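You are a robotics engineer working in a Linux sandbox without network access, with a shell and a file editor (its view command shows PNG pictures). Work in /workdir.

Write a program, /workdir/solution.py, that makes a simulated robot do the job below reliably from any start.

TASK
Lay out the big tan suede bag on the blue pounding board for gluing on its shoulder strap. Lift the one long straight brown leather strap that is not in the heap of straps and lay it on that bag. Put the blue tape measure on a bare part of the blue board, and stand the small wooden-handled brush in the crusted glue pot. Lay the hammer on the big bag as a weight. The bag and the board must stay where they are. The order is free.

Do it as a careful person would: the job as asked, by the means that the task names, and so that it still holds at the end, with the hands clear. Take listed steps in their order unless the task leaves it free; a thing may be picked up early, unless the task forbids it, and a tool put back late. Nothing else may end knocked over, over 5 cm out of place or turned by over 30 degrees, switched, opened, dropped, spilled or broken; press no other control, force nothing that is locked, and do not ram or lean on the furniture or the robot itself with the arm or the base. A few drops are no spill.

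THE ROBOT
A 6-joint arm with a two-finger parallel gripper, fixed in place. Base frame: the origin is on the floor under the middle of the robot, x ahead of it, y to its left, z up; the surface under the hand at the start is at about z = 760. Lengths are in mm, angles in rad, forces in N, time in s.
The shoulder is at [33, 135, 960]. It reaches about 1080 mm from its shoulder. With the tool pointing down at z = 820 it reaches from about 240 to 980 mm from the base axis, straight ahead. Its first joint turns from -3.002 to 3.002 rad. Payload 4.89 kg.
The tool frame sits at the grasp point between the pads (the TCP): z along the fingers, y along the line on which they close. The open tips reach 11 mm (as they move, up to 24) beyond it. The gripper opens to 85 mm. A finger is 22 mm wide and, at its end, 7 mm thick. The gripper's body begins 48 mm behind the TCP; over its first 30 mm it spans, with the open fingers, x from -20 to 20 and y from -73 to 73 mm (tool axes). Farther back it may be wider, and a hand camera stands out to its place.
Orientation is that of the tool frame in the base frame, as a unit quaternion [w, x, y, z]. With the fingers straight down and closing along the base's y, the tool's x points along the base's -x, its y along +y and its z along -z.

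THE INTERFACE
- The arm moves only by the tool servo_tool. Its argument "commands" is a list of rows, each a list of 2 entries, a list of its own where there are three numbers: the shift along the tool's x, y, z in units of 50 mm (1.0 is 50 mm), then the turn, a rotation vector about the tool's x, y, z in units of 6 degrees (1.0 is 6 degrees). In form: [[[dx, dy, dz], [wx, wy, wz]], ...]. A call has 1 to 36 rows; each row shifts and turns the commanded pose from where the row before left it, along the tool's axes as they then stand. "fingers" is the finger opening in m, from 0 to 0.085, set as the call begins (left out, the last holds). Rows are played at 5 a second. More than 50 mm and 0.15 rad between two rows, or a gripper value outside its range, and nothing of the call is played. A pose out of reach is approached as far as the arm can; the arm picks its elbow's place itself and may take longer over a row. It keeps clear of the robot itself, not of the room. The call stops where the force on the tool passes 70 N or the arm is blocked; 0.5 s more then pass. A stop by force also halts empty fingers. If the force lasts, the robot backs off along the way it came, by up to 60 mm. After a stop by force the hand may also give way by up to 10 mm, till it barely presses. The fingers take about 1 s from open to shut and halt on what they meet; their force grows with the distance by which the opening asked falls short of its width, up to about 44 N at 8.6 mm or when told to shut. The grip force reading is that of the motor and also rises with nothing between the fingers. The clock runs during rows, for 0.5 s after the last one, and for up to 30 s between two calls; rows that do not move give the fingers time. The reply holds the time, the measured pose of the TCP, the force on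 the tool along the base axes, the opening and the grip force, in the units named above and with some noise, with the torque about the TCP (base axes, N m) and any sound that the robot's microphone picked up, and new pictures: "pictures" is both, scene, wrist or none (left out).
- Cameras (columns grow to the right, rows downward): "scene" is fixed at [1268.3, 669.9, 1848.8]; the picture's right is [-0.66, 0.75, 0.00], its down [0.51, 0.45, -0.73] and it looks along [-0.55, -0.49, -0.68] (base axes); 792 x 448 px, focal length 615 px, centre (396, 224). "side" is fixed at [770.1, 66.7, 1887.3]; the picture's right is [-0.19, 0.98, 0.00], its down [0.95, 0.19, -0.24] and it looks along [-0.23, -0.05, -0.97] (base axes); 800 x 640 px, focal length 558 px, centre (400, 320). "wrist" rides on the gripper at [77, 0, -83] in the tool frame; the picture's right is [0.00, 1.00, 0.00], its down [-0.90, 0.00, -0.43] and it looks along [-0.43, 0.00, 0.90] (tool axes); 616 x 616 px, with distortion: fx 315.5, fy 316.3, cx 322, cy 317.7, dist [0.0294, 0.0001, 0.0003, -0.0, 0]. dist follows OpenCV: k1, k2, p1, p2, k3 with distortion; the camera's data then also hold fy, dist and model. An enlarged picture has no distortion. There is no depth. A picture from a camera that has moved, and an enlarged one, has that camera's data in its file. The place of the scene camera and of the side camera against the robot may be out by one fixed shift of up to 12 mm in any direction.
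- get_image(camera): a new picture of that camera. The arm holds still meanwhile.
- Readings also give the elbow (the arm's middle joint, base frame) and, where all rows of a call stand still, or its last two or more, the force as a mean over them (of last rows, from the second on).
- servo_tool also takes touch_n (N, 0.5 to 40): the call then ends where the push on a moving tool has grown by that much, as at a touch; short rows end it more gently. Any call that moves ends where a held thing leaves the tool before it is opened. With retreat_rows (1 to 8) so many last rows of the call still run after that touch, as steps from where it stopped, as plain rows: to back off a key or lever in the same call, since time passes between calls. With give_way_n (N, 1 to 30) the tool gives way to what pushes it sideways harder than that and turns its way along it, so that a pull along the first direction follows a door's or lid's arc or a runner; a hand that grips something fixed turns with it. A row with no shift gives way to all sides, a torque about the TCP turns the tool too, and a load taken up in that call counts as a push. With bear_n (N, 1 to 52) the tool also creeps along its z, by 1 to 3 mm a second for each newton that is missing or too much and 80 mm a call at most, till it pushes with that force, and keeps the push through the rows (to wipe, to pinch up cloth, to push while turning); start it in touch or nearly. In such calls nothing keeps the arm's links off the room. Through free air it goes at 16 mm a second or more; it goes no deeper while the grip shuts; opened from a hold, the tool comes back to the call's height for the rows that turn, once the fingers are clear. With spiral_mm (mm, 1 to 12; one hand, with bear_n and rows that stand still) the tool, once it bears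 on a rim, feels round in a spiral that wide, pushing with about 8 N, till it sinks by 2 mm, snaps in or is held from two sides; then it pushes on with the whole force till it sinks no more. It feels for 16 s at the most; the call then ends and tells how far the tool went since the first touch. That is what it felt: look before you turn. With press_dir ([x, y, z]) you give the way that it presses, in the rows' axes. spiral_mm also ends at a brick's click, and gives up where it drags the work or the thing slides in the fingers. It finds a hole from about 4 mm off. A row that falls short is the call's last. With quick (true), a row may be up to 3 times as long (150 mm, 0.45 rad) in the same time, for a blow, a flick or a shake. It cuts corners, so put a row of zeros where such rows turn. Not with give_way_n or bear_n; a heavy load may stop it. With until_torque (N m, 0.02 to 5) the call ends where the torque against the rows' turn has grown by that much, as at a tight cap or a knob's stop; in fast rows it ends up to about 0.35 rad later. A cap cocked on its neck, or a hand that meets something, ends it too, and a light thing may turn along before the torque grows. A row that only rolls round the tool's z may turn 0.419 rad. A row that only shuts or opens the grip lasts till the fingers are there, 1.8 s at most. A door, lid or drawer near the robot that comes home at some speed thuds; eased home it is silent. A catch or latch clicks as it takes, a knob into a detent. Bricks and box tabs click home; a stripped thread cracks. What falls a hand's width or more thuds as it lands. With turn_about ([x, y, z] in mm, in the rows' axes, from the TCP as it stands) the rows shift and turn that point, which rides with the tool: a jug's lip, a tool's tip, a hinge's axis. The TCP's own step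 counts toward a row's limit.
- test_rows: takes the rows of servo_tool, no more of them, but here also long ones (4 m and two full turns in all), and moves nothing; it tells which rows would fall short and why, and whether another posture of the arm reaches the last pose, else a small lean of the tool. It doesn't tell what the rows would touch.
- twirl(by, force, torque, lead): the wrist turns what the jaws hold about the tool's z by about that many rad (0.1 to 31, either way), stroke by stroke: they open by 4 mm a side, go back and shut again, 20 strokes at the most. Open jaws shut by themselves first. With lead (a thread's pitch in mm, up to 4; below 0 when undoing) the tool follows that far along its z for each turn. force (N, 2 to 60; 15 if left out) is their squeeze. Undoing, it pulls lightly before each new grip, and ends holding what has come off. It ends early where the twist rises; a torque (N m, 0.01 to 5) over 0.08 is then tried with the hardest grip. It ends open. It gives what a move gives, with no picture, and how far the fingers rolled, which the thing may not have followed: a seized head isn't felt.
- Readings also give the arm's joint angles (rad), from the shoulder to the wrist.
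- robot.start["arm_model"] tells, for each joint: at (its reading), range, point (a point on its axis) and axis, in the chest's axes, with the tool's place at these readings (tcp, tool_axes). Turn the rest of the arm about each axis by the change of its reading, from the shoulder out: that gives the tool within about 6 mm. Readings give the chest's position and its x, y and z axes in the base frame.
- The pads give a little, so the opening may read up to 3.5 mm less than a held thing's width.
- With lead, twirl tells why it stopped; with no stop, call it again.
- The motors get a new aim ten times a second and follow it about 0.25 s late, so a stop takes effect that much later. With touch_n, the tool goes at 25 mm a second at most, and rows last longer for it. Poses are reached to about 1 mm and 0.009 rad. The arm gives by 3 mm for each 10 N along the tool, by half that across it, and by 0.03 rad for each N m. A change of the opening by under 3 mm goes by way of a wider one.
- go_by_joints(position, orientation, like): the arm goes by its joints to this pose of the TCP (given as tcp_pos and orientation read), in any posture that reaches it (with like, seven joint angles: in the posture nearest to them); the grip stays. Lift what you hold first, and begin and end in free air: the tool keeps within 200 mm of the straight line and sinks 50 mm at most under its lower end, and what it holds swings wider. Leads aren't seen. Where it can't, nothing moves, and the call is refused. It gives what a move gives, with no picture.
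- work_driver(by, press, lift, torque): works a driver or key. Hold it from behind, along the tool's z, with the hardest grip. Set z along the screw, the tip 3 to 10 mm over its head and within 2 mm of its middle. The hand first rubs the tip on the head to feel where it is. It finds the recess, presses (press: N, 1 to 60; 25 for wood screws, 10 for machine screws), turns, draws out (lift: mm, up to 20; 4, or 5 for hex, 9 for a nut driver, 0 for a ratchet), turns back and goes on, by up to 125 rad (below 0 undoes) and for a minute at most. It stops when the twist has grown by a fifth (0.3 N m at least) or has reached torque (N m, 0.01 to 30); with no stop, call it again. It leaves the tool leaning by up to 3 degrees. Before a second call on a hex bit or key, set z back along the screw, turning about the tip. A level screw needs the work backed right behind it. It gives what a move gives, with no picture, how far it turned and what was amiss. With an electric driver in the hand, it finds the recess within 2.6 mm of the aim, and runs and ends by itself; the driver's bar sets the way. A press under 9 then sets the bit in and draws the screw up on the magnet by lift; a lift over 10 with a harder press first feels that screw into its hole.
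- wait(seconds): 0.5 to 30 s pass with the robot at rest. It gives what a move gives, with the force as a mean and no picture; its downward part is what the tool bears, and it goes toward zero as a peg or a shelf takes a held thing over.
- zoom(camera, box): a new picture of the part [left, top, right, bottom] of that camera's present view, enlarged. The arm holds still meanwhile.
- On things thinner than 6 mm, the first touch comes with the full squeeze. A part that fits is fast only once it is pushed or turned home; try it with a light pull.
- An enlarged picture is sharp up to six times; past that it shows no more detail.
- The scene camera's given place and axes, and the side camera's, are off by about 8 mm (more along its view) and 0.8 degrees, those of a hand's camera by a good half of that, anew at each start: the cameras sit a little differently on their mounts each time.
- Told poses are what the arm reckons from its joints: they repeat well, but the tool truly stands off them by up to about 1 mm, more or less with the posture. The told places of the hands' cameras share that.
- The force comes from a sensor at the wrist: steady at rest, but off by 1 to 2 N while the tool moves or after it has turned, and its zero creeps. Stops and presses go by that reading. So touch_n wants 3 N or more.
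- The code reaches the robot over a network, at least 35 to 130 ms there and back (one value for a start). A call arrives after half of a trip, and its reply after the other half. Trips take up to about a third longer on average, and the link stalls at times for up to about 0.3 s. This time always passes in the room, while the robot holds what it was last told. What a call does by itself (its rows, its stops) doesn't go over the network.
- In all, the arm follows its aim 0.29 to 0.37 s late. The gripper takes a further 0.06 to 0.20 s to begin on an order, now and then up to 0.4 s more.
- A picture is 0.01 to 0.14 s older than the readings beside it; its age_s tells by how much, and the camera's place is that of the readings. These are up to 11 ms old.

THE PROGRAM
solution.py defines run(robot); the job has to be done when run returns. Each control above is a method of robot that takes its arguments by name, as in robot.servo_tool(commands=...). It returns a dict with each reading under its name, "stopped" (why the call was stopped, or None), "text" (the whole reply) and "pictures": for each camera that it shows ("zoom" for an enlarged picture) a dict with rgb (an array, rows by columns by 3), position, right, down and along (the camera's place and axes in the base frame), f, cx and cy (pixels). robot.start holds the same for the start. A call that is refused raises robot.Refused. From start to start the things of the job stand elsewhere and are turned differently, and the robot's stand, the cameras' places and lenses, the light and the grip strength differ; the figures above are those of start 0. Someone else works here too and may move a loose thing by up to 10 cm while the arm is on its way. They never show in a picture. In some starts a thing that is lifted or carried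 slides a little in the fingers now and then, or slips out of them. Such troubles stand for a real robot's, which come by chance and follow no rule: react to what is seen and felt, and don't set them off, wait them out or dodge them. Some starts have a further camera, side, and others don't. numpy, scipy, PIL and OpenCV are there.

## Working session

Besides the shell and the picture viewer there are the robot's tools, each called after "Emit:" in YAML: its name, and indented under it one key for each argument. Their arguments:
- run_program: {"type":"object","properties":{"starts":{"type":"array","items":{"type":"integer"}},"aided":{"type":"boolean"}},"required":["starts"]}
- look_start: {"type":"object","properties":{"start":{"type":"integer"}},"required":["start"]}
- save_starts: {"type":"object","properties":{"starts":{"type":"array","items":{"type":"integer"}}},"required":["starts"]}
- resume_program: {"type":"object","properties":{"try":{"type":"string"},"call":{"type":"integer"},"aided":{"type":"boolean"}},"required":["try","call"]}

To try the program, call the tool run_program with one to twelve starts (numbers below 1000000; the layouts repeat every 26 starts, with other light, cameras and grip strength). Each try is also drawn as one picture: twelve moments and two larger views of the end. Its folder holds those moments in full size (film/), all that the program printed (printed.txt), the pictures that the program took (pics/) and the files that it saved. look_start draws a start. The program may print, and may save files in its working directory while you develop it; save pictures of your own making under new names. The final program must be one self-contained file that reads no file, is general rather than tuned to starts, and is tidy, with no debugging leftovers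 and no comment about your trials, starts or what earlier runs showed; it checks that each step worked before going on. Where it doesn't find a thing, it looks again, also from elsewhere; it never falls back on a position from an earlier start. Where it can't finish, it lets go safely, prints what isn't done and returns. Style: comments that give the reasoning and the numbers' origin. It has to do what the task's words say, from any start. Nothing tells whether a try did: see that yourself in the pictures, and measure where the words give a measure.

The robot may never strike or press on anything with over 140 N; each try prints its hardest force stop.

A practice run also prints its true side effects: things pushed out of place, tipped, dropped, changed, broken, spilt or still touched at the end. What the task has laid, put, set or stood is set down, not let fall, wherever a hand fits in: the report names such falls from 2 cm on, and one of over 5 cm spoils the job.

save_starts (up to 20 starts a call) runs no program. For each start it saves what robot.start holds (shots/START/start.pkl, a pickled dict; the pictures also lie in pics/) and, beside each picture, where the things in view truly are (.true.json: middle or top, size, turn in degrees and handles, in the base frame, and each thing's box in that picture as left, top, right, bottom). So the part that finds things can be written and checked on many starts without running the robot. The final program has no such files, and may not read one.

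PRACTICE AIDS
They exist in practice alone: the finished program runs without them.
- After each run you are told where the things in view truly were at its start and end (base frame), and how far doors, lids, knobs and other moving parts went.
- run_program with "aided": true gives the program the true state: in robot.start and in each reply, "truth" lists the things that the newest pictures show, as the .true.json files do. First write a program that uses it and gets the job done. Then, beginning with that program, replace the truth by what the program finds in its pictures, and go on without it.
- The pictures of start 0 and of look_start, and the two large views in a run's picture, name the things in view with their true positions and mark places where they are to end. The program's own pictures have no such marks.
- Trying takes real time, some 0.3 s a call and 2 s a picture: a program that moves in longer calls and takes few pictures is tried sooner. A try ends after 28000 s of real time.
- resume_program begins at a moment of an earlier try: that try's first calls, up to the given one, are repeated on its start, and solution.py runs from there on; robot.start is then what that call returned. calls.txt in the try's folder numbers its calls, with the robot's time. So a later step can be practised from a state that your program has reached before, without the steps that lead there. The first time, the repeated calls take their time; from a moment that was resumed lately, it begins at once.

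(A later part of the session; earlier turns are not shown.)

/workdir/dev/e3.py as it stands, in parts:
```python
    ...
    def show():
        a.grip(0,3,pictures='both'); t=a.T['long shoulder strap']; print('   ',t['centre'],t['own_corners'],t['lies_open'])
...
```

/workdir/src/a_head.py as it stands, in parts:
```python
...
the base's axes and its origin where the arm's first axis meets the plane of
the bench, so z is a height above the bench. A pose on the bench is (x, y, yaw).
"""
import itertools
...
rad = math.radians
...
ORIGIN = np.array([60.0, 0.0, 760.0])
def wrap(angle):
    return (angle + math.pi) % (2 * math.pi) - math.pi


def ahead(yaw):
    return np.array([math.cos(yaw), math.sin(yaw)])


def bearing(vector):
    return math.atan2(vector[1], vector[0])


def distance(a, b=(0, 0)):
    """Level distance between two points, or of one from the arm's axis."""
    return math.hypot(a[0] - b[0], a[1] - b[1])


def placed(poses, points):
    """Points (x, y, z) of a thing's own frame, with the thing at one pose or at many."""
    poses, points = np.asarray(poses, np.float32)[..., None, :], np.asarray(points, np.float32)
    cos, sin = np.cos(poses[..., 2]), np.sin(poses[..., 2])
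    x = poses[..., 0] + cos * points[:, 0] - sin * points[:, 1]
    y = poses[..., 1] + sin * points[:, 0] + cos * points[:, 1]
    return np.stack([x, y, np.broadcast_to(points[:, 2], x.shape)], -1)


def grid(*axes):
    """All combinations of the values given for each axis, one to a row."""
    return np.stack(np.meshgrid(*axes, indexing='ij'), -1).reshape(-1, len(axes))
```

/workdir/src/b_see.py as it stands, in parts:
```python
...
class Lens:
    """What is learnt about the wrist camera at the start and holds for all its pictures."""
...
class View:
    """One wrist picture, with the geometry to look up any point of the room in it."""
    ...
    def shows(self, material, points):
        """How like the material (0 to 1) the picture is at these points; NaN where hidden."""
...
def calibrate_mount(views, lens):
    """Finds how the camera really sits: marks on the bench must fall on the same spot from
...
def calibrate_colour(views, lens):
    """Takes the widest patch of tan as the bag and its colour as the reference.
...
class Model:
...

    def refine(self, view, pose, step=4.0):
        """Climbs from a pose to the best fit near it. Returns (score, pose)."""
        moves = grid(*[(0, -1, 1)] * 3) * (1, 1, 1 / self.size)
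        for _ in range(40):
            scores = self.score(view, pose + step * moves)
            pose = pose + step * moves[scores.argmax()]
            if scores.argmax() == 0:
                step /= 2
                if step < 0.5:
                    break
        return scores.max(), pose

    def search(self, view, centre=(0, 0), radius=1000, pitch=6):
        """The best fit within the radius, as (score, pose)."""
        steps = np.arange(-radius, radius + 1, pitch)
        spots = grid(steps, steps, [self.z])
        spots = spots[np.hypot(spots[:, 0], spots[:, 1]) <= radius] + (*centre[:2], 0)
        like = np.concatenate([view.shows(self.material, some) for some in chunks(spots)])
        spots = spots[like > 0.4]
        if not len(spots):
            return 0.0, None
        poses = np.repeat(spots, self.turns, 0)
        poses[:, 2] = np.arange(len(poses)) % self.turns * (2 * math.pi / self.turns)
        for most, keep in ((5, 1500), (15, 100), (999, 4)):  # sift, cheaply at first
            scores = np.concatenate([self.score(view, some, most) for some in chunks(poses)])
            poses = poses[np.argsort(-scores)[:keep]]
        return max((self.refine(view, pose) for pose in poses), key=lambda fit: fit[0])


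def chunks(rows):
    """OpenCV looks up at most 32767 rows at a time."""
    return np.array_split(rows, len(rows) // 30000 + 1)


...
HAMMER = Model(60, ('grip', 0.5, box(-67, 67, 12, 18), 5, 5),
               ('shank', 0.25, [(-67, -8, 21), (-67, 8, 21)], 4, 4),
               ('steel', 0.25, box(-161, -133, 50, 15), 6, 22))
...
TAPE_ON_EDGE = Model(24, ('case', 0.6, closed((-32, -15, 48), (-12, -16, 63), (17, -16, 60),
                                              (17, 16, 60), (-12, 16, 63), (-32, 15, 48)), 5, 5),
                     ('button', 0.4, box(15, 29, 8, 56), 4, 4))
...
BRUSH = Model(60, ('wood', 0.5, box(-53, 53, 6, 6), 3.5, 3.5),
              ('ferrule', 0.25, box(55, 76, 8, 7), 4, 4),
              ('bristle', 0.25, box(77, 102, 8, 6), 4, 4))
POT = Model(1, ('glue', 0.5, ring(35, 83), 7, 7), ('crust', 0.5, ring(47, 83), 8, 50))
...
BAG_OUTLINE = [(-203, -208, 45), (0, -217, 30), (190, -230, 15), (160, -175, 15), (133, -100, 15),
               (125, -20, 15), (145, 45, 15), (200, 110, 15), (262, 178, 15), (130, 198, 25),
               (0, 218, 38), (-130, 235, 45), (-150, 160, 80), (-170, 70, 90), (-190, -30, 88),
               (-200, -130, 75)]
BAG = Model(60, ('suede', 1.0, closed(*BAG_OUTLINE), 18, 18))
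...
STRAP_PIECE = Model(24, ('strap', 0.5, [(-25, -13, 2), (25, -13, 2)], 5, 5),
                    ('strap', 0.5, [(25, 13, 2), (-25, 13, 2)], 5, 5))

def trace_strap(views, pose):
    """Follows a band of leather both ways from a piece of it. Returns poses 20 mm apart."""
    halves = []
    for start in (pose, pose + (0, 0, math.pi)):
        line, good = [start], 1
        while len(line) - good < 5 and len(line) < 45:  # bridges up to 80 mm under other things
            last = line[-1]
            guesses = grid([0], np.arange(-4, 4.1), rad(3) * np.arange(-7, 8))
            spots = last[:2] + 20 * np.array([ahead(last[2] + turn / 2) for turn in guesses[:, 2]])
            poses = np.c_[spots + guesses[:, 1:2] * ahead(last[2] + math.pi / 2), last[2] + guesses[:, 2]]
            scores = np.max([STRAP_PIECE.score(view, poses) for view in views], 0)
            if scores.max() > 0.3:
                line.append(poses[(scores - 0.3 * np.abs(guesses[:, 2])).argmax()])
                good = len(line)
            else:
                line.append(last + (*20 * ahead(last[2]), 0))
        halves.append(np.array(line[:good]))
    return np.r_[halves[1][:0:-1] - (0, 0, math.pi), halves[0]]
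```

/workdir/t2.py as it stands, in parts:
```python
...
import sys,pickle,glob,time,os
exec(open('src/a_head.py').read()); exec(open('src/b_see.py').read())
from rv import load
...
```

```bash
cd /workdir && python - <<'E'
import re
s=open('src/a_head.py').read()
s=s.replace("""the bench, so z is a height above the bench. A pose on the bench is (x, y, yaw).
""","""the bench, so z is a height above the bench. A thing's pose is (x, y, z, yaw),
with z the height of what it lies on.
""")
a=s.index('def placed'); b=s.index('def grid')
s=s[:a]+'''def placed(poses, points):
    """Points (x, y, z) of a thing's own frame, with the thing at one pose or at many."""
    poses, points = np.asarray(poses, np.float32)[..., None, :], np.asarray(points, np.float32)
    cos, sin = np.cos(poses[..., 3]), np.sin(poses[..., 3])
    x = poses[..., 0] + cos * points[:, 0] - sin * points[:, 1]
    y = poses[..., 1] + sin * points[:, 0] + cos * points[:, 1]
    return np.stack([x, y, poses[..., 2] + points[:, 2]], -1)


def shifted(pose, x=0.0, y=0.0, z=0.0, turn=0.0):
    """A pose moved along its own axes and then turned."""
    return np.append(placed(pose, [(x, y, z)])[0], pose[3] + turn).astype(float)


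'''+s[b:]
open('src/a_head.py','w').write(s)

s=open('src/b_see.py').read()
a=s.index('    def refine'); b=s.index('def chunks')
s=s[:a]+'''    def refine(self, view, pose, step=4.0):
        """Climbs from a pose to the best fit near it. Returns (score, pose)."""
        moves = grid((0, -1, 1), (0, -1, 1), [0], (0, -1 / self.size, 1 / self.size))
        for _ in range(40):
            scores = self.score(view, pose + step * moves)
            pose = pose + step * moves[scores.argmax()]
            if scores.argmax() == 0:
                step /= 2
                if step < 0.5:
                    break
        return scores.max(), pose

    def search(self, view, ground, centre=(0, 0), radius=1000, pitch=6):
        """The best fit within the radius, as (score, pose). ground gives heights at points."""
        steps = np.arange(-radius, radius + 1.0, pitch)
        spots = grid(steps, steps, [0], [0])
        spots = spots[np.hypot(spots[:, 0], spots[:, 1]) <= radius] + (*centre[:2], 0, 0)
        spots[:, 2] = ground(spots)
        like = [view.shows(self.material, some[:, :3] + (0, 0, self.z)) for some in chunks(spots)]
        spots = spots[np.concatenate(like) > 0.4]
        if not len(spots):
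            return 0.0, None
        poses = np.repeat(spots, self.turns, 0)
        poses[:, 3] = np.arange(len(poses)) % self.turns * (2 * math.pi / self.turns)
        for most, keep in ((5, 1500), (15, 100), (999, 4)):  # sift, cheaply at first
            scores = np.concatenate([self.score(view, some, most) for some in chunks(poses)])
            poses = poses[np.argsort(-scores)[:keep]]
        return max((self.refine(view, pose) for pose in poses), key=lambda fit: fit[0])


'''+s[b:]
a=s.index('def trace_strap')
s=s[:a]+'''def stripe(views, material, pose, steps, half_width):
    """How much more the pose's x axis looks like the material than its two sides do, at each
    of the steps along it and in the view that shows this best."""
    points = placed(pose, grid(steps, half_width * np.array([-0.4, 0.4, -1.6, 1.6]), [0]))
    like = np.array([view.shows(material, points).reshape(-1, 4) for view in views])
    return np.nan_to_num(like @ (0.5, 0.5, -0.5, -0.5)).max(0)


def stripe_end(views, material, pose, length, half_width):
    """How far along the pose's x axis a stripe goes on, up to the given length."""
    steps = np.arange(0, length, 2.0)
    contrast = stripe(views, material, pose, steps, half_width)
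    return steps[np.cumsum(contrast - 0.2).argmax()]


def trace_strap(views, ground, pose):
    """Follows a band of leather both ways from a piece of it. Returns poses from end to end."""
    halves = []
    sideways, turns = grid(np.arange(-4, 4.1), rad(3) * np.arange(-7, 8)).T
    for start in (pose, shifted(pose, turn=math.pi)):
        line, good = [start], 1
        while len(line) - good < 5 and len(line) < 45:  # bridges up to 80 mm under other things
            steps = np.c_[20 * np.cos(turns / 2), 20 * np.sin(turns / 2) + sideways, 0 * turns]
            poses = np.c_[placed(line[-1], steps), line[-1][3] + turns]
            poses[:, 2] = ground(poses)
            scores = np.max([STRAP_PIECE.score(view, poses) for view in views], 0)
            if scores.max() > 0.3:
                line.append(poses[(scores - 0.3 * np.abs(turns)).argmax()])
                good = len(line)
            else:
                line.append(shifted(line[-1], 20))
        last = shifted(line[good - 1], -15)
        end = shifted(last, stripe_end(views, 'strap', last, 80, 13))
        halves.append(np.array(line[:good - 1] + [end]))
    return np.r_[halves[1][:0:-1] - (0, 0, 0, math.pi), halves[0]]


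def lengths(line):
    """How far along a line of poses each of them is."""
    return np.r_[0, np.cumsum(np.linalg.norm(np.diff(line[:, :2], axis=0), axis=1))]


class Layout:
    """The bag and the board under it, as maps with 5 mm cells in the bag's frame."""
    STEPS = np.arange(-450, 451, 5.0)

    def __init__(self, bag, views):
        self.bag = bag
        cells = grid(self.STEPS, self.STEPS, [10]).reshape(len(self.STEPS), -1, 3)  # board top
        self.points = placed(bag, cells.reshape(-1, 3)).reshape(cells.shape)
        outline = np.float32(BAG_OUTLINE)[:, :2].copy()
        # How far each cell is inside the bag's outline, and inside the bare part of the board.
        self.in_bag = np.array([[cv2.pointPolygonTest(outline, (x, y), True) for x, y, _ in row]
                                for row in cells.tolist()])
        blue = np.nan_to_num([view.shows('board', self.points) for view in views]).max(0) > 0.3
        bare = cv2.medianBlur(np.uint8(blue & (self.in_bag < 0)), 5)
        self.in_bare = 5 * cv2.distanceTransform(bare, cv2.DIST_L2, 5)
        # The stuffed bag is a wedge, measured by stereo: thick at the bottom, flat at the mouth.
        wedge = np.interp(cells[..., 0], (-200, -100, 0, 100, 250), (80, 60, 38, 24, 15))
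        self.heights = np.where(self.in_bag > 0, wedge, cells[..., 2] * bare)

    def look_up(self, chart, points):
        offsets, yaw = np.asarray(points)[..., :2] - self.bag[:2], self.bag[3]
        rows, columns = (np.rint((offsets @ ahead(axis) - self.STEPS[0]) / 5).astype(int)
                         .clip(0, len(self.STEPS) - 1) for axis in (yaw, yaw + math.pi / 2))
        return chart[rows, columns]

    def ground(self, points):
        return self.look_up(self.heights, points)


def level_bench(points):
    return np.zeros(len(points))
'''
open('src/b_see.py','w').write(s)
E
cat > src/c_arm.py <<'E'
# ---------------------------------------------------------------- moving

TRAVEL = 220  # TCP height at which the finger tips pass over the brush standing in the pot (186)


class Mishap(Exception):
    """A step didn't go as planned; the message tells how."""


def tool_axes(yaw, pitch):
    """The fingers point down at pitch 0. yaw is the heading of the side away from the camera,
    and pitch swings the fingers towards that side."""
    return Rotation.from_euler('ZY', [yaw, -pitch]).as_matrix() @ np.diag([-1, 1, -1])


def tip_reach(opening):
    """How far the finger tips stand beyond the TCP: they swing out as they shut."""
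    return np.interp(opening, (0, 30, 45, 60, 85), (24, 23.3, 21.5, 18.7, 11))


def within_reach(point, z):
    """The nearest place to a point that the downward hand reaches at height z (arm model)."""
    farthest = np.interp(z, (110, 220, 300, 440, 590), (895, 865, 835, 750, 610))
    return np.append(ahead(bearing(point)) * np.clip(distance(point), 255, farthest), z)


class Arm:
    def __init__(self, robot):
        self.robot, self.lens = robot, Lens()
        self.taken_from = None  # the grip pose at which the thing in the hand was picked up
        self.read(robot.start)

    def read(self, reply):
        self.place = np.array(reply['tcp_pos']) - ORIGIN
        self.axes = Rotation.from_quat(np.roll(reply['orientation'], -1)).as_matrix()
        self.opening = reply['gripper_width']
        first_joint = reply['joint angles'][0]
        self.yaw = first_joint + wrap(math.atan2(-self.axes[0, 1], self.axes[1, 1]) - first_joint)
        self.pitch = math.atan2(self.axes[:2, 2] @ ahead(self.yaw), -self.axes[2, 2])

    def play(self, rows, **options):
        """Runs servo rows. Returns whether they ended at a touch that was asked for."""
        for first in range(0, len(rows), 36):
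            try:
                reply = self.robot.servo_tool(commands=rows[first:first + 36], **options)
            except self.robot.Refused as refusal:
                raise Mishap(f'a move was refused: {refusal}') from refusal
            self.read(reply)
            if self.taken_from is not None and self.opening < 1.5:
                self.taken_from = None
                raise Mishap('it slipped out of the fingers')
            if reply['stopped']:
                if 'as much as was asked' in reply['stopped']:
                    return True
                raise Mishap(reply['stopped'])
        return False

    def move(self, place, yaw=None, pitch=None, step=45, swing=False, **options):
        """Goes to a place in rows of at most step mm: straight, or swinging about the arm's axis."""
        place = np.array(place[:3], float)
        # The wrist rolls 175 degrees either way from the first joint, which lags the tool's
        # bearing because the shoulder stands 135 mm to its side.
        first_joint = bearing(place) - math.asin(min(1, 135 / distance(place)))
        yaw = self.yaw if yaw is None else first_joint + np.clip(wrap(yaw - first_joint), -3, 3)
        ends = np.array([(*self.place, self.yaw, self.pitch),
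                         (*place, yaw, self.pitch if pitch is None else pitch)])
        length = np.linalg.norm(place - self.place)
        if swing:
            ends[:, :2] = [(distance(end), bearing(end)) for end in ends]
            length = np.linalg.norm((ends[1] - ends[0])[:3] * (1, ends[:, 0].max(), 1))
        turn = np.linalg.norm(ends[1, 3:] - ends[0, 3:])
        count = max(1, math.ceil(length / step), math.ceil(turn / min(0.14, step / 250)))
        rows, last, axes = [], self.place, self.axes
        for way in np.linspace(*ends, count + 1)[1:]:
            point = np.append(way[0] * ahead(way[1]), way[2]) if swing else way[:3]
            turned = tool_axes(*way[3:])
            rows.append([((point - last) @ axes / 50).tolist(),
                         (Rotation.from_matrix(axes.T @ turned).as_rotvec() / rad(6)).tolist()])
            last, axes = point, turned
        return self.play(rows, **options)

    def to_height(self, z, **options):
        return self.move((*self.place[:2], z), **options)

    def feel_down(self, z, force=4):
        """Sinks slowly towards height z. Returns whether it met something on the way."""
        return self.to_height(z, step=5, touch_n=force)

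    def travel(self, place, yaw, pitch=0.0, **options):
        """Rises over everything on the bench, if need be, and swings to a place up there."""
        if self.place[2] < TRAVEL - 10:
            self.move(within_reach(self.place, TRAVEL), pitch=0.0, step=30)
        self.move(place, yaw, pitch, swing=True, **options)

    def rest(self, rows=2, **options):
        self.play([[[0, 0, 0], [0, 0, 0]]] * rows, **options)

    def set_fingers(self, opening):
        self.rest(3, fingers=opening / 1000)

    def let_go(self, gap=16):
        """Opens just enough to come off the thing without nudging it."""
        self.taken_from = None
        self.set_fingers(min(85, self.opening + gap))

    def look(self):
        self.rest()  # a picture is up to 0.14 s older than its readings, so stand still first
        picture = self.robot.get_image(camera='wrist')['pictures']['wrist']
        return View(picture, self.place, self.axes, self.opening, self.lens)

    def look_down_on(self, point, yaw=None, **options):
        """Looks from nearly straight above, where a thing's height hardly shifts its picture.
        The camera is 77 mm behind the TCP; 15 mm more put the point mid-picture."""
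        yaw = bearing(point) if yaw is None else yaw
        self.travel(within_reach(point[:2] + 62 * ahead(yaw), TRAVEL + point[2]), yaw, **options)
        return self.look()
E
cat > src/d_job.py <<'E'
# ---------------------------------------------------------------- the job

TRIES = 5
CARRY = 140  # TCP height at which a held thing clears the pot (83) and the bag (92)
STRAP_LENGTH = 640
BRUSH_BUTT, BRUSH_TIP = -53, 102  # along the brush model's x
POT_FLOOR = 31                    # the glue's skin, felt with the brush

# Places in the bag's frame. The strap only fits along the bag's long diagonal. The hammer lies
# beside it on the flat part near the mouth, handle downhill; it would slide off the stuffed part.
STRAP_TAIL = (-198, -182, 0, rad(37.5))
HAMMER_GRIP = (68, -96, 0, rad(-55))


class Job:
    """Each of the steps hammer, tape, brush and strap looks where its thing is. It returns True
    if the thing is in place; if not, it moves it there and returns False, to be called again."""

    def __init__(self, robot):
        self.arm = Arm(robot)
        self.views, self.layout = [], None
        self.last_seen = {}    # by step: where its thing was last seen or left
        self.dropped = set()   # steps whose thing fell, and so has still to be set down

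    # ------------------------------------------------ finding

    def survey(self, second=False):
        """Pictures of all the bench within reach, from two arcs; the second set lies between
        and beyond the first. The views overlap by half, as the mount's calibration needs."""
        bearings = np.radians((72, 36, 0, -36, -72) if second else (54, 18, -18, -54))
        if bearing(self.arm.place) < 0:
            bearings = -bearings
        self.views = []
        for radius, pitch, sweep in ((420, 0.0, bearings), (600, rad(15), -bearings)):
            for yaw in sweep:
                self.arm.travel((*radius * ahead(yaw), 440), yaw, pitch, fingers=0.085)
                self.views.append(self.arm.look())

    def look_over_bag(self, centre):
        """From 550 mm up, the camera takes in the whole bag and board."""
        yaw = bearing(centre)
        self.arm.travel(within_reach(centre[:2] - 130 * ahead(yaw), 470), yaw, rad(5), fingers=0.085)
        return self.arm.look()

    def find_bag(self):
        for second in (False, True):
            self.survey(second)
            calibrate_mount(self.views, self.arm.lens)
            spot = calibrate_colour(self.views, self.arm.lens)
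            if spot is not None:
                view = self.look_over_bag(spot)
                score, bag = BAG.search(view, level_bench, spot, 250, 15)
                if score > 0.4:
                    self.layout = Layout(bag, self.views + [view])
                    return True
        return False

    def best_fit(self, models, view, *area):
        fits = [(*model.search(view, self.layout.ground, *area), model) for model in models]
        return max(fits, key=lambda fit: fit[0])

    def leads(self, name, models):
        """Places worth a close look: where the thing was last, then the best fits in the
        survey, then those in fresh surveys."""
        if name in self.last_seen:
            yield self.last_seen.pop(name)
        for fresh in range(3):
            if fresh:
                self.survey(second=fresh == 2)
            tried = []
            for score, pose, _ in sorted((self.best_fit(models, view) for view in self.views),
                                         key=lambda fit: -fit[0]):
                if score > 0.2 and len(tried) < 2 and all(distance(pose, old) > 60 for old in tried):
                    tried.append(pose)
                    yield pose

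    def find(self, name, *models):
        """Measures a thing from straight above. Returns its pose and the model that fits."""
        for spot in self.leads(name, models):
            for _ in range(3):
                view = self.arm.look_down_on(spot, fingers=0.085)
                score, pose, model = self.best_fit(models, view, spot, 160, 4)
                if score < 0.35:  # true fits from here score over 0.4, false ones under 0.3
                    break
                if distance(pose, spot) < 50:
                    self.last_seen[name] = pose
                    return pose, model
                spot = pose
        raise Mishap(f'the {name} is nowhere to be seen')

    # ------------------------------------------------ handling

    def approach(self, grip, opening, height):
        """Brings the open hand over a grip pose and returns the view from there."""
        if distance(within_reach(grip, 0), grip) > 20:
            raise Mishap('it is out of reach')
        self.arm.travel(within_reach(grip, TRAVEL), grip[3], fingers=opening / 1000)
        self.arm.move(grip[:3] + (0, 0, height), grip[3])
        return self.arm.look()

    def confirm(self, model, pose, view):
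        """A last look before the fingers go down: things may be moved while the arm travels."""
        score, now = model.search(view, lambda points: pose[2], pose, 30, 3)
        if score < 0.25 or distance(now, pose) > 10:
            raise Mishap('it is no longer where it was seen')

    def grasp(self, grip, width, tips=1.5):
        """Sinks over a thing and shuts on it, with the finger tips so high over the ground."""
        arm = self.arm
        arm.move((*grip[:2], arm.place[2]), grip[3])
        # Low grips go by the feel of the ground. Over bag or board its height is known less well.
        doubt = 20 if grip[2] else 5
        goal = tips + tip_reach(width)
        if arm.feel_down(grip[2] + (goal if tips > 5 else tip_reach(arm.opening) - doubt)):
            touched = arm.place[2] - tip_reach(arm.opening)
            if touched > grip[2] + doubt:
                raise Mishap('a finger came down on something')
            arm.to_height(touched + goal)
        if width < 6:  # the first touch on a thin thing comes with the full squeeze: go in two steps
            arm.set_fingers(16)
        arm.set_fingers(0)
        if not 0.45 * width < arm.opening < 1.2 * width + 3:
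            raise Mishap(f'the fingers shut to {arm.opening:.0f} mm, not to about {width} mm')
        arm.taken_from = np.append(arm.place, arm.yaw)

    def carry(self, goal):
        """Takes the held thing to a grip pose and sets it down there by feel."""
        arm = self.arm
        arm.to_height(max(CARRY, arm.place[2] + 40), step=20)
        arm.move(within_reach(goal, CARRY), goal[3], step=28, swing=True)
        arm.rest()
        if not arm.feel_down(goal[2]):
            raise Mishap('there is no ground where it was to be set down')
        arm.let_go()

    def recover(self):
        """Puts a held thing back where it came from, and frees the hand."""
        arm = self.arm
        if arm.taken_from is not None:
            arm.to_height(arm.place[2] + 90, step=20)  # straight out of the pot, should it be in it
            arm.move(within_reach(arm.taken_from, TRAVEL), arm.taken_from[3], 0.0, step=28, swing=True)
            arm.feel_down(arm.taken_from[2] - 5)
        arm.let_go()
        arm.travel(within_reach(arm.place, TRAVEL), arm.yaw)

    # ------------------------------------------------ the four things

    def hammer(self):
        pose, _ = self.find('hammer', HAMMER)
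        head_and_middle = placed(pose, [(-147, 0, 0), (-50, 0, 0)])
        if self.layout.look_up(self.layout.in_bag, head_and_middle).min() > 15:
            if 'hammer' not in self.dropped:
                return True
        # Close to the head, for balance, yet with the finger (22 wide) clear of the claw.
        grip = shifted(pose, -114)
        grip[2] = self.layout.ground(grip)
        self.confirm(HAMMER, pose, self.approach(grip, 42, 120))
        self.grasp(grip, 18)
        goal = shifted(self.layout.bag, *HAMMER_GRIP)
        self.carry(goal)
        self.last_seen['hammer'] = shifted(goal, 114, z=self.layout.ground(goal))
        return False

    def bare_spot(self):
        """The roomiest bare part of the board within reach, away from the hammer and the
        strap's tail, which may both overhang the bag."""
        layout = self.layout
        points = layout.points.reshape(-1, 3)
        room = layout.in_bare.ravel() * (np.hypot(points[:, 0], points[:, 1]) < 860)
        for end in (shifted(layout.bag, *STRAP_TAIL), shifted(shifted(layout.bag, *HAMMER_GRIP), 180)):
            room = np.minimum(room, np.linalg.norm(points[:, :2] - end[:2], axis=1) - 80)
        if room.max() < 35:  # half the case's length
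            raise Mishap('no bare part of the board is in reach')
        return points[room.argmax()]

    def tape(self):
        pose, model = self.find('tape', TAPE_ON_EDGE)
        if self.layout.look_up(self.layout.in_bare, pose) > 30 and 'tape' not in self.dropped:
            return True
        spot = self.bare_spot()
        grip = pose.copy()
        grip[3] = bearing(pose) + wrap(2 * (pose[3] - bearing(pose))) / 2  # either way round will do
        self.confirm(model, pose, self.approach(grip, 60, 130))
        self.grasp(grip, 32, tips=9)  # the pads then lie on the middle of the case
        self.carry(np.append(spot, self.layout.bag[3]))
        self.last_seen['tape'] = spot
        return False

    def brush_stands_in(self, pot):
        """Looks at the pot from the side for a wooden handle that rises from its rim."""
        return self.in_pot

    def brush_grip(self, pose, pot):
        """Where along the handle to take the brush, and how far to draw it along itself before
        lifting. The grip is 85 mm or more from the tip, so that the hand stays over the pot's
        rim, and its fingers should be clear of the strap and the pot."""
        steps = np.arange(BRUSH_BUTT + 15, BRUSH_TIP - 84, 3.0)
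        try:
            strap = self.strap_line()
        except Mishap:
            return 0.0, 0.0, False
        strap = np.array([along(strap, way) for way in np.arange(0, lengths(strap)[-1], 4)])

        def gap(points):  # to the edge of the strap, which is 26 wide
            return np.linalg.norm(points[..., None, :2] - strap[:, :2], axis=-1).min(-1) - 13

        footprint = grid((-11, 0, 11), (-22, 0, 22), [0])
        clear = np.array([gap(placed(shifted(pose, x), footprint)).min() for x in steps])
        from_pot = np.array([distance(shifted(pose, x), pot) for x in steps])
        best = (np.minimum(clear, 10) + np.minimum(from_pot, 140) / 2 - np.abs(steps) / 20).argmax()
        # A strap that lies over the brush would be lifted with it, so the brush is drawn out.
        body = np.arange(BRUSH_BUTT, BRUSH_TIP + 1, 5.0)
        crossed = body[gap(placed(pose, grid(body, [0], [0]))) < 8]
        draw = 0.0
        if len(crossed):
            draw = (crossed.max() - BRUSH_BUTT + 10 if crossed.mean() < steps[best]
                    else crossed.min() - BRUSH_TIP - 10)
            if min(distance(shifted(pose, x + draw), pot) for x in body) < 85:
                draw = 0.0
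        return steps[best], draw, clear[best] < 2

    def brush(self):
        arm = self.arm
        pot, _ = self.find('pot', POT)
        if self.brush_stands_in(pot):
            return True
        pose, _ = self.find('brush', BRUSH)
        offset, draw, over_strap = self.brush_grip(pose, pot)
        grip = shifted(pose, offset)
        self.confirm(BRUSH, pose, self.approach(grip, 30, 120))
        self.grasp(grip, 13, tips=3.5 if over_strap else 1)
        if draw:
            arm.to_height(arm.place[2] + 12, step=4)
            arm.move(shifted(np.append(arm.place, arm.yaw), draw), step=10, touch_n=6)
        arm.to_height(TRAVEL, step=25)

        # The hand will lie nearly level, pointing across the arm: the arm model reaches that
        # pose over all the bench with this heading.
        yaw = bearing(pot) + rad(np.interp(distance(pot), (600, 700, 880), (-80, -88, -110)))
        for _ in range(3):
            view = arm.look_down_on(pot, yaw, step=35)
            score, seen, _ = self.best_fit([POT], view, pot, 160, 4)
            if score < 0.35:
                raise Mishap('the pot is no longer where it was seen')
            moved, pot = distance(seen, pot), seen
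            if moved < 30:
                break
        self.last_seen['pot'] = pot
        self.stand_in(pot, yaw, BRUSH_TIP - offset)
        self.last_seen.pop('brush')
        self.in_pot = True
        return False

    def stand_in(self, pot, yaw, to_tip):
        """Turns the held brush bristles down, feels for the pot's floor, and leans it on the rim."""
        arm = self.arm
        pitch = rad(-84)  # 6 degrees short of level: the brush leans away from the hand
        tip = tool_axes(yaw, pitch) @ (-to_tip, 0, 20)
        arm.move(pot[:3] + (0, 0, 125) - tip, yaw, pitch, step=30)
        arm.move(pot[:3] + (0, 0, 100) - tip, yaw, pitch)
        arm.rest()
        touched = arm.feel_down(pot[2] + POT_FLOOR - 15 - tip[2], force=3)
        floor = arm.place[2]
        if not touched or floor + tip[2] > pot[2] + POT_FLOOR + 25:
            raise Mishap("the brush didn't come down on the pot's floor")
        # 31 mm off the middle its handle just meets the rim, so it doesn't topple when let go.
        arm.to_height(floor + 2)
        arm.move(arm.place - (*31 * ahead(yaw), 0), step=4)
        arm.to_height(floor + 0.3)
        arm.let_go(12)
        arm.move(arm.place - 55 * arm.axes[:, 2], step=15)
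        arm.move(within_reach(pot[:2] + 90 * ahead(yaw), 300), pitch=0.0, step=30)

    def strap_line(self, views=None):
        """The long strap in these views, as poses from end to end."""
        views, ground = views or self.views, self.layout.ground
        pieces = sorted((STRAP_PIECE.search(view, ground, pitch=12) for view in views),
                        key=lambda fit: -fit[0])
        lines = [trace_strap(views, ground, pose) for score, pose in pieces[:4] if score > 0.3]
        lines = [line for line in lines if abs(lengths(line)[-1] - STRAP_LENGTH) < 70]
        if not lines:
            raise Mishap('the long strap is nowhere to be seen')
        return min(lines, key=lambda line: abs(lengths(line)[-1] - STRAP_LENGTH))

    def strap(self):
        arm, layout = self.arm, self.layout
        if 'strap' in self.last_seen:
            self.look_over_bag(layout.bag)
            return True
        line = self.strap_line()
        if distance(line[0], layout.bag) < distance(line[-1], layout.bag):
            line = line[::-1] + (0, 0, 0, math.pi)
        # Held 165 mm from the end nearer the bag, its long part can hang free within the arm's
        # reach, and its short part still lies down flat ahead of the hand.
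        short = 165
        grip = along(line, lengths(line)[-1] - short)
        view = self.approach(grip, 45, 170)
        score, piece = STRAP_PIECE.refine(view, grip)
        if score < 0.3:
            raise Mishap('it is no longer where it was seen')
        seen = trace_strap([view], layout.ground, piece)
        closer = along(seen, lengths(seen)[-1] - short)
        if distance(closer, grip) > 30:
            raise Mishap('it is no longer where it was seen')
        self.grasp(closer, 3, tips=0.3)
        self.drape(STRAP_LENGTH - short)
        self.last_seen['strap'] = layout.bag
        return False

    def drape(self, long):
        """Lifts the strap till its long part hangs free, sets the tail on the bag's corner and
        pays the rest out along the diagonal."""
        arm = self.arm
        tail = shifted(self.layout.bag, *STRAP_TAIL)
        while distance(shifted(tail, long)) > 1015:  # the reach with the hand leaning out
            tail = shifted(tail, -5)
        top = long + 110  # the tail then hangs just over the bag and the pot
        # Rising towards the long part peels it off the bench instead of dragging it.
        arm.move(within_reach(arm.place[:2] - 150 * ahead(arm.yaw), top), step=30)
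        arm.move(shifted(tail, 55, z=top), tail[3], rad(32), step=20)
        arm.rest(6)  # lets it stop swinging
        # The hand stays a little nearer to the tail than the strap is long, so as not to drag it.
        for way, z in ((65, long + 50), (170, long - 70), (long - 150, 200), (long - 30, 120),
                       (long - 3, 75)):
            arm.move(shifted(tail, way, z=z), step=18)
        arm.move(shifted(tail, long, z=25), step=5, touch_n=3)
        arm.let_go(42)
        arm.move(shifted(tail, long - 60, z=arm.place[2] + 100))

    # ------------------------------------------------ the whole

    def see_to(self, step):
        """Repeats a step till its thing is seen in place."""
        name = step.__name__
        for _ in range(TRIES):
            try:
                if step():
                    return True
                self.dropped.discard(name)
            except Mishap as mishap:
                print(f'{name}: {mishap}')
                if 'slipped' in str(mishap):
                    self.dropped.add(name)
                    self.last_seen[name] = self.arm.place * (1, 1, 0)
                try:
                    self.recover()
                except Mishap as second:
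                    print(f'{name}: {second}')
        return False


def along(line, way):
    """The pose so far along a line of poses."""
    return np.array([np.interp(way, lengths(line), column) for column in line.T])


def run(robot):
    job = Job(robot)
    job.in_pot = False
    if not job.find_bag():
        print("Nothing is done: the bag wasn't found.")
        return
    # The strap comes last, since the tape measure or the brush may lie on it.
    steps = {job.hammer: "the hammer isn't on the bag",
             job.tape: "the tape measure isn't on the bare board",
             job.brush: "the brush isn't standing in the pot",
             job.strap: "the strap isn't on the bag"}
    undone = [lack for step, lack in steps.items() if not job.see_to(step)]
    print('Not done: ' + '; '.join(undone) + '.' if undone else 'All done.')
E
cat > dev/hook.py <<'E'


# ======================= development hook (never in the final file)
import pickle, json, builtins, time, os
_log = open('log.txt', 'w', buffering=1)
def note(*a): builtins.print(*a, file=_log)
def print(*a): builtins.print(*a); note('PRINT', *a)
TRUTH, REC, STATE = {}, [], dict(step='', n=0)
NAMES = dict(hammer="cobbler's hammer", tape='tape measure', brush='glue brush', pot='crusted glue pot', strap='long shoulder strap', bag='suede shoulder bag')
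def _short(t): return (np.round(np.array(t['centre']) - ORIGIN).tolist(), t.get('yaw'), t.get('tilt'), t.get('lies_open'))
class Proxy:
    def __init__(s, robot):
        s.r = robot; s.start = robot.start; s.Refused = robot.Refused; s.take(robot.start); s.done = set(); s.held = 0
    def take(s, r):
        for t in r.get('truth') or []: TRUTH[t['name']] = t
        return r
    def servo_tool(s, **k):
        STATE['n'] += 1; arm = STATE.get('arm')
        if arm is not None and arm.taken_from is not None and len(k['commands']) > 3 and 'touch_n' not in k:
            s.held += 1
            plan = INJECT.get(STATE['step'])
            if plan and STATE['step'] not in s.done and s.held == plan[0]:
                s.done.add(STATE['step']); n = max(1, int(len(k['commands']) * plan[1]))
                note('INJECT slip', STATE['step'])
                if n > 3: s.r.servo_tool(commands=k['commands'][:n - 3])
                s.r.servo_tool(commands=k['commands'][max(0, n - 3):n], fingers=min(0.085, (arm.opening + 25) / 1000))
                r = s.r.servo_tool(commands=[[[0, 0, 0], [0, 0, 0]]] * 4, fingers=0.0); r['stopped'] = 'the held thing left the tool'
                return r
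        elif arm is not None and arm.taken_from is None: s.held = 0
        r = s.take(s.r.servo_tool(**k))
        note(f"  {STATE['n']} rows{len(k['commands'])}", np.round(np.array(r['tcp_pos']) - ORIGIN, 1), 'F', r['ft_force'], 'Tq', r['torque'], 'w', r['gripper_width'], 't', r['clock'],
             {a: b for a, b in k.items() if a != 'commands'} or '', (r['stopped'] or '')[:90])
        return r
    def get_image(s, **k):
        STATE['n'] += 1; r = s.take(s.r.get_image(**k)); a = STATE['arm']
        c = dict(r['pictures']['wrist']); c.pop('rgb')
        c['png'] = cv2.imencode('.jpg', r['pictures']['wrist']['rgb'][:, :, ::-1], [cv2.IMWRITE_JPEG_QUALITY, 98, cv2.IMWRITE_JPEG_SAMPLING_FACTOR, cv2.IMWRITE_JPEG_SAMPLING_FACTOR_444])[1]
        import inspect
        tag = '/'.join(f.function for f in inspect.stack()[2:7][::-1] if f.function not in ('see_to', 'run', 'inner', '_run', 'look_down_on', '<module>'))
        REC.append(dict(tag=tag, n=STATE['n'], cam=c, p=a.place + ORIGIN, R=a.axes, w=a.opening, T=json.loads(json.dumps(TRUTH))))
        note('  pic', len(REC) - 1, tag, *([_short(TRUTH[NAMES[STATE['step']]])] if NAMES.get(STATE['step']) in TRUTH else []))
        return r
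def _wrap(cls, name, show):
    f = getattr(cls, name)
    def inner(self, *a, **k):
        if name in ('hammer', 'tape', 'brush', 'strap'): STATE['step'] = name; note('STEP', name)
        t = time.process_time(); out = f(self, *a, **k); show(self, a, out, time.process_time() - t); return out
    inner.__name__ = name; setattr(cls, name, inner)
def _rel(pose, t):
    y = rad(t['yaw']); d = pose[:2] - (np.array(t['centre']) - ORIGIN)[:2]
    return np.round([d @ ahead(y), d @ ahead(y + math.pi / 2), math.degrees(wrap(pose[3] - y))], 1)
_MODELS = {id(v): k for k, v in list(globals().items()) if isinstance(v, Model)}
def _search(self, a, out, t):
    n = _MODELS[id(self)]; tn = NAMES.get(n.lower().split('_')[0])
    if len(a) > 3 and out[1] is not None:
        note(f'   fit {n} r{a[3]} {out[0]:.2f}', np.round(out[1][:3], 1), round(math.degrees(out[1][3])), 'err', _rel(out[1], TRUTH[tn]) if 'yaw' in TRUTH.get(tn, {}) else '')
_wrap(Model, 'search', _search)
for _n in ('hammer', 'tape', 'brush', 'strap'): _wrap(Job, _n, lambda s, a, out, t: note('RESULT', out, f'cpu {t:.1f}'))
_wrap(Job, 'brush_grip', lambda s, a, out, t: note('   brush_grip', out))
_wrap(Job, 'bare_spot', lambda s, a, out, t: note('   bare_spot', out, s.layout.look_up(s.layout.in_bare, out)))
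_init = Arm.__init__
def _arm(self, robot): _init(self, robot); STATE['arm'] = self
Arm.__init__ = _arm
_jinit = Job.__init__
def _job(self, robot): _jinit(self, robot); STATE['job'] = self
Job.__init__ = _job
_run = run
def run(robot):
    global INJECT
    INJECT = plan_injection(robot)
    try: _run(Proxy(robot))
    finally:
        a = STATE['arm']; j = STATE['job']
        pickle.dump(dict(rec=REC, mount=a.lens.mount, suede=a.lens.suede, bag=j.layout and j.layout.bag), open('rec2.pkl', 'wb'))
E
cat > dev/inj0.py <<'E'
def plan_injection(robot): return {}
E
cat > build.sh <<'E'
#!/bin/bash
# build.sh            -> final file;   build.sh injN -> with the development hook
cd /workdir
python - "$@" <<'P'
import sys,glob
s='\n\n\n'.join(open(f).read().strip('\n') for f in sorted(glob.glob('src/*.py')))+'\n'
if len(sys.argv)>1: s+=open('dev/hook.py').read()+open(f'dev/{sys.argv[1]}.py').read()
compile(s,'solution.py','exec'); open('solution.py','w').write(s); print(len(s.splitlines()),'lines')
P
E
chmod +x build.sh; ./build.sh inj0
```

```text
929 lines
```

Emit:
run_program:
  starts: [130,137]
  aided: true

```text
start 130: the program ran to its end; ended at 296 s after 168 calls; force stops 0; side effects: none; picture: runs/013_start130/film.png
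truly, at the start (base frame, mm): long shoulder strap middle [350.0, -51.0, 761.0], its own corners [[329.0, 269.0, 761.0], [345.0, -371.0, 761.0], [371.0, -370.0, 761.0], [355.0, 269.0, 761.0]], 100% lying open; suede shoulder bag middle [704.0, 312.0, 788.0]; tape measure middle [432.0, -27.0, 793.0], turned 73.0 degrees; pounding board top [775.0, 235.0, 770.0], turned -87.0 degrees; glue brush middle [331.0, -115.0, 766.0], turned -173.0 degrees; crusted glue pot middle [460.0, -289.0, 801.0], turned -104.0 degrees; cobbler's hammer middle [635.0, -308.0, 774.0], turned -90.0 degrees
truly, at the end (base frame, mm): long shoulder strap middle [771.0, 326.0, 789.0], its own corners [[1012.0, 531.0, 771.0], [518.0, 139.0, 831.0], [533.0, 119.0, 825.0], [1028.0, 510.0, 768.0]], 100% lying open; suede shoulder bag middle [701.0, 314.0, 786.0]; tape measure middle [620.0, 26.0, 803.0], turned 0.0 degrees; pounding board top [775.0, 235.0, 770.0], turned -87.0 degrees; glue brush middle [478.0, -255.0, 868.0], turned -116.0 degrees; crusted glue pot middle [462.0, -286.0, 801.0], turned -103.0 degrees; cobbler's hammer middle [795.0, 149.0, 793.0], turned -54.0 degrees
hammer: it slipped out of the fingers
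tape: it slipped out of the fingers
strap: the fingers shut to 22 mm, not to about 3 mm
All done.

start 137: the program ran to its end; ended at 236 s after 123 calls; force stops 0; side effects: none; picture: runs/013_start137/film.png
truly, at the start (base frame, mm): long shoulder strap middle [390.0, 176.0, 763.0], its own corners [[149.0, 386.0, 761.0], [611.0, -55.0, 761.0], [629.0, -37.0, 761.0], [167.0, 405.0, 761.0]], 100% lying open; suede shoulder bag middle [383.0, 683.0, 788.0]; tape measure middle [240.0, 206.0, 793.0], turned -178.0 degrees; pounding board top [488.0, 678.0, 770.0], turned -42.0 degrees; glue brush middle [492.0, 167.0, 767.0], turned -160.0 degrees; crusted glue pot middle [685.0, -122.0, 801.0], turned -24.0 degrees; cobbler's hammer middle [773.0, 196.0, 774.0], turned -45.0 degrees
truly, at the end (base frame, mm): long shoulder strap middle [426.0, 755.0, 787.0], its own corners [[447.0, 1070.0, 762.0], [389.0, 443.0, 825.0], [415.0, 441.0, 822.0], [473.0, 1067.0, 761.0]], 100% lying open; suede shoulder bag middle [380.0, 683.0, 786.0]; tape measure middle [523.0, 419.0, 803.0], turned -135.0 degrees; pounding board top [488.0, 678.0, 770.0], turned -42.0 degrees; glue brush middle [683.0, -87.0, 868.0], turned -91.0 degrees; crusted glue pot middle [685.0, -118.0, 801.0], turned -25.0 degrees; cobbler's hammer middle [562.0, 634.0, 793.0], turned -9.0 degrees
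All done.
```

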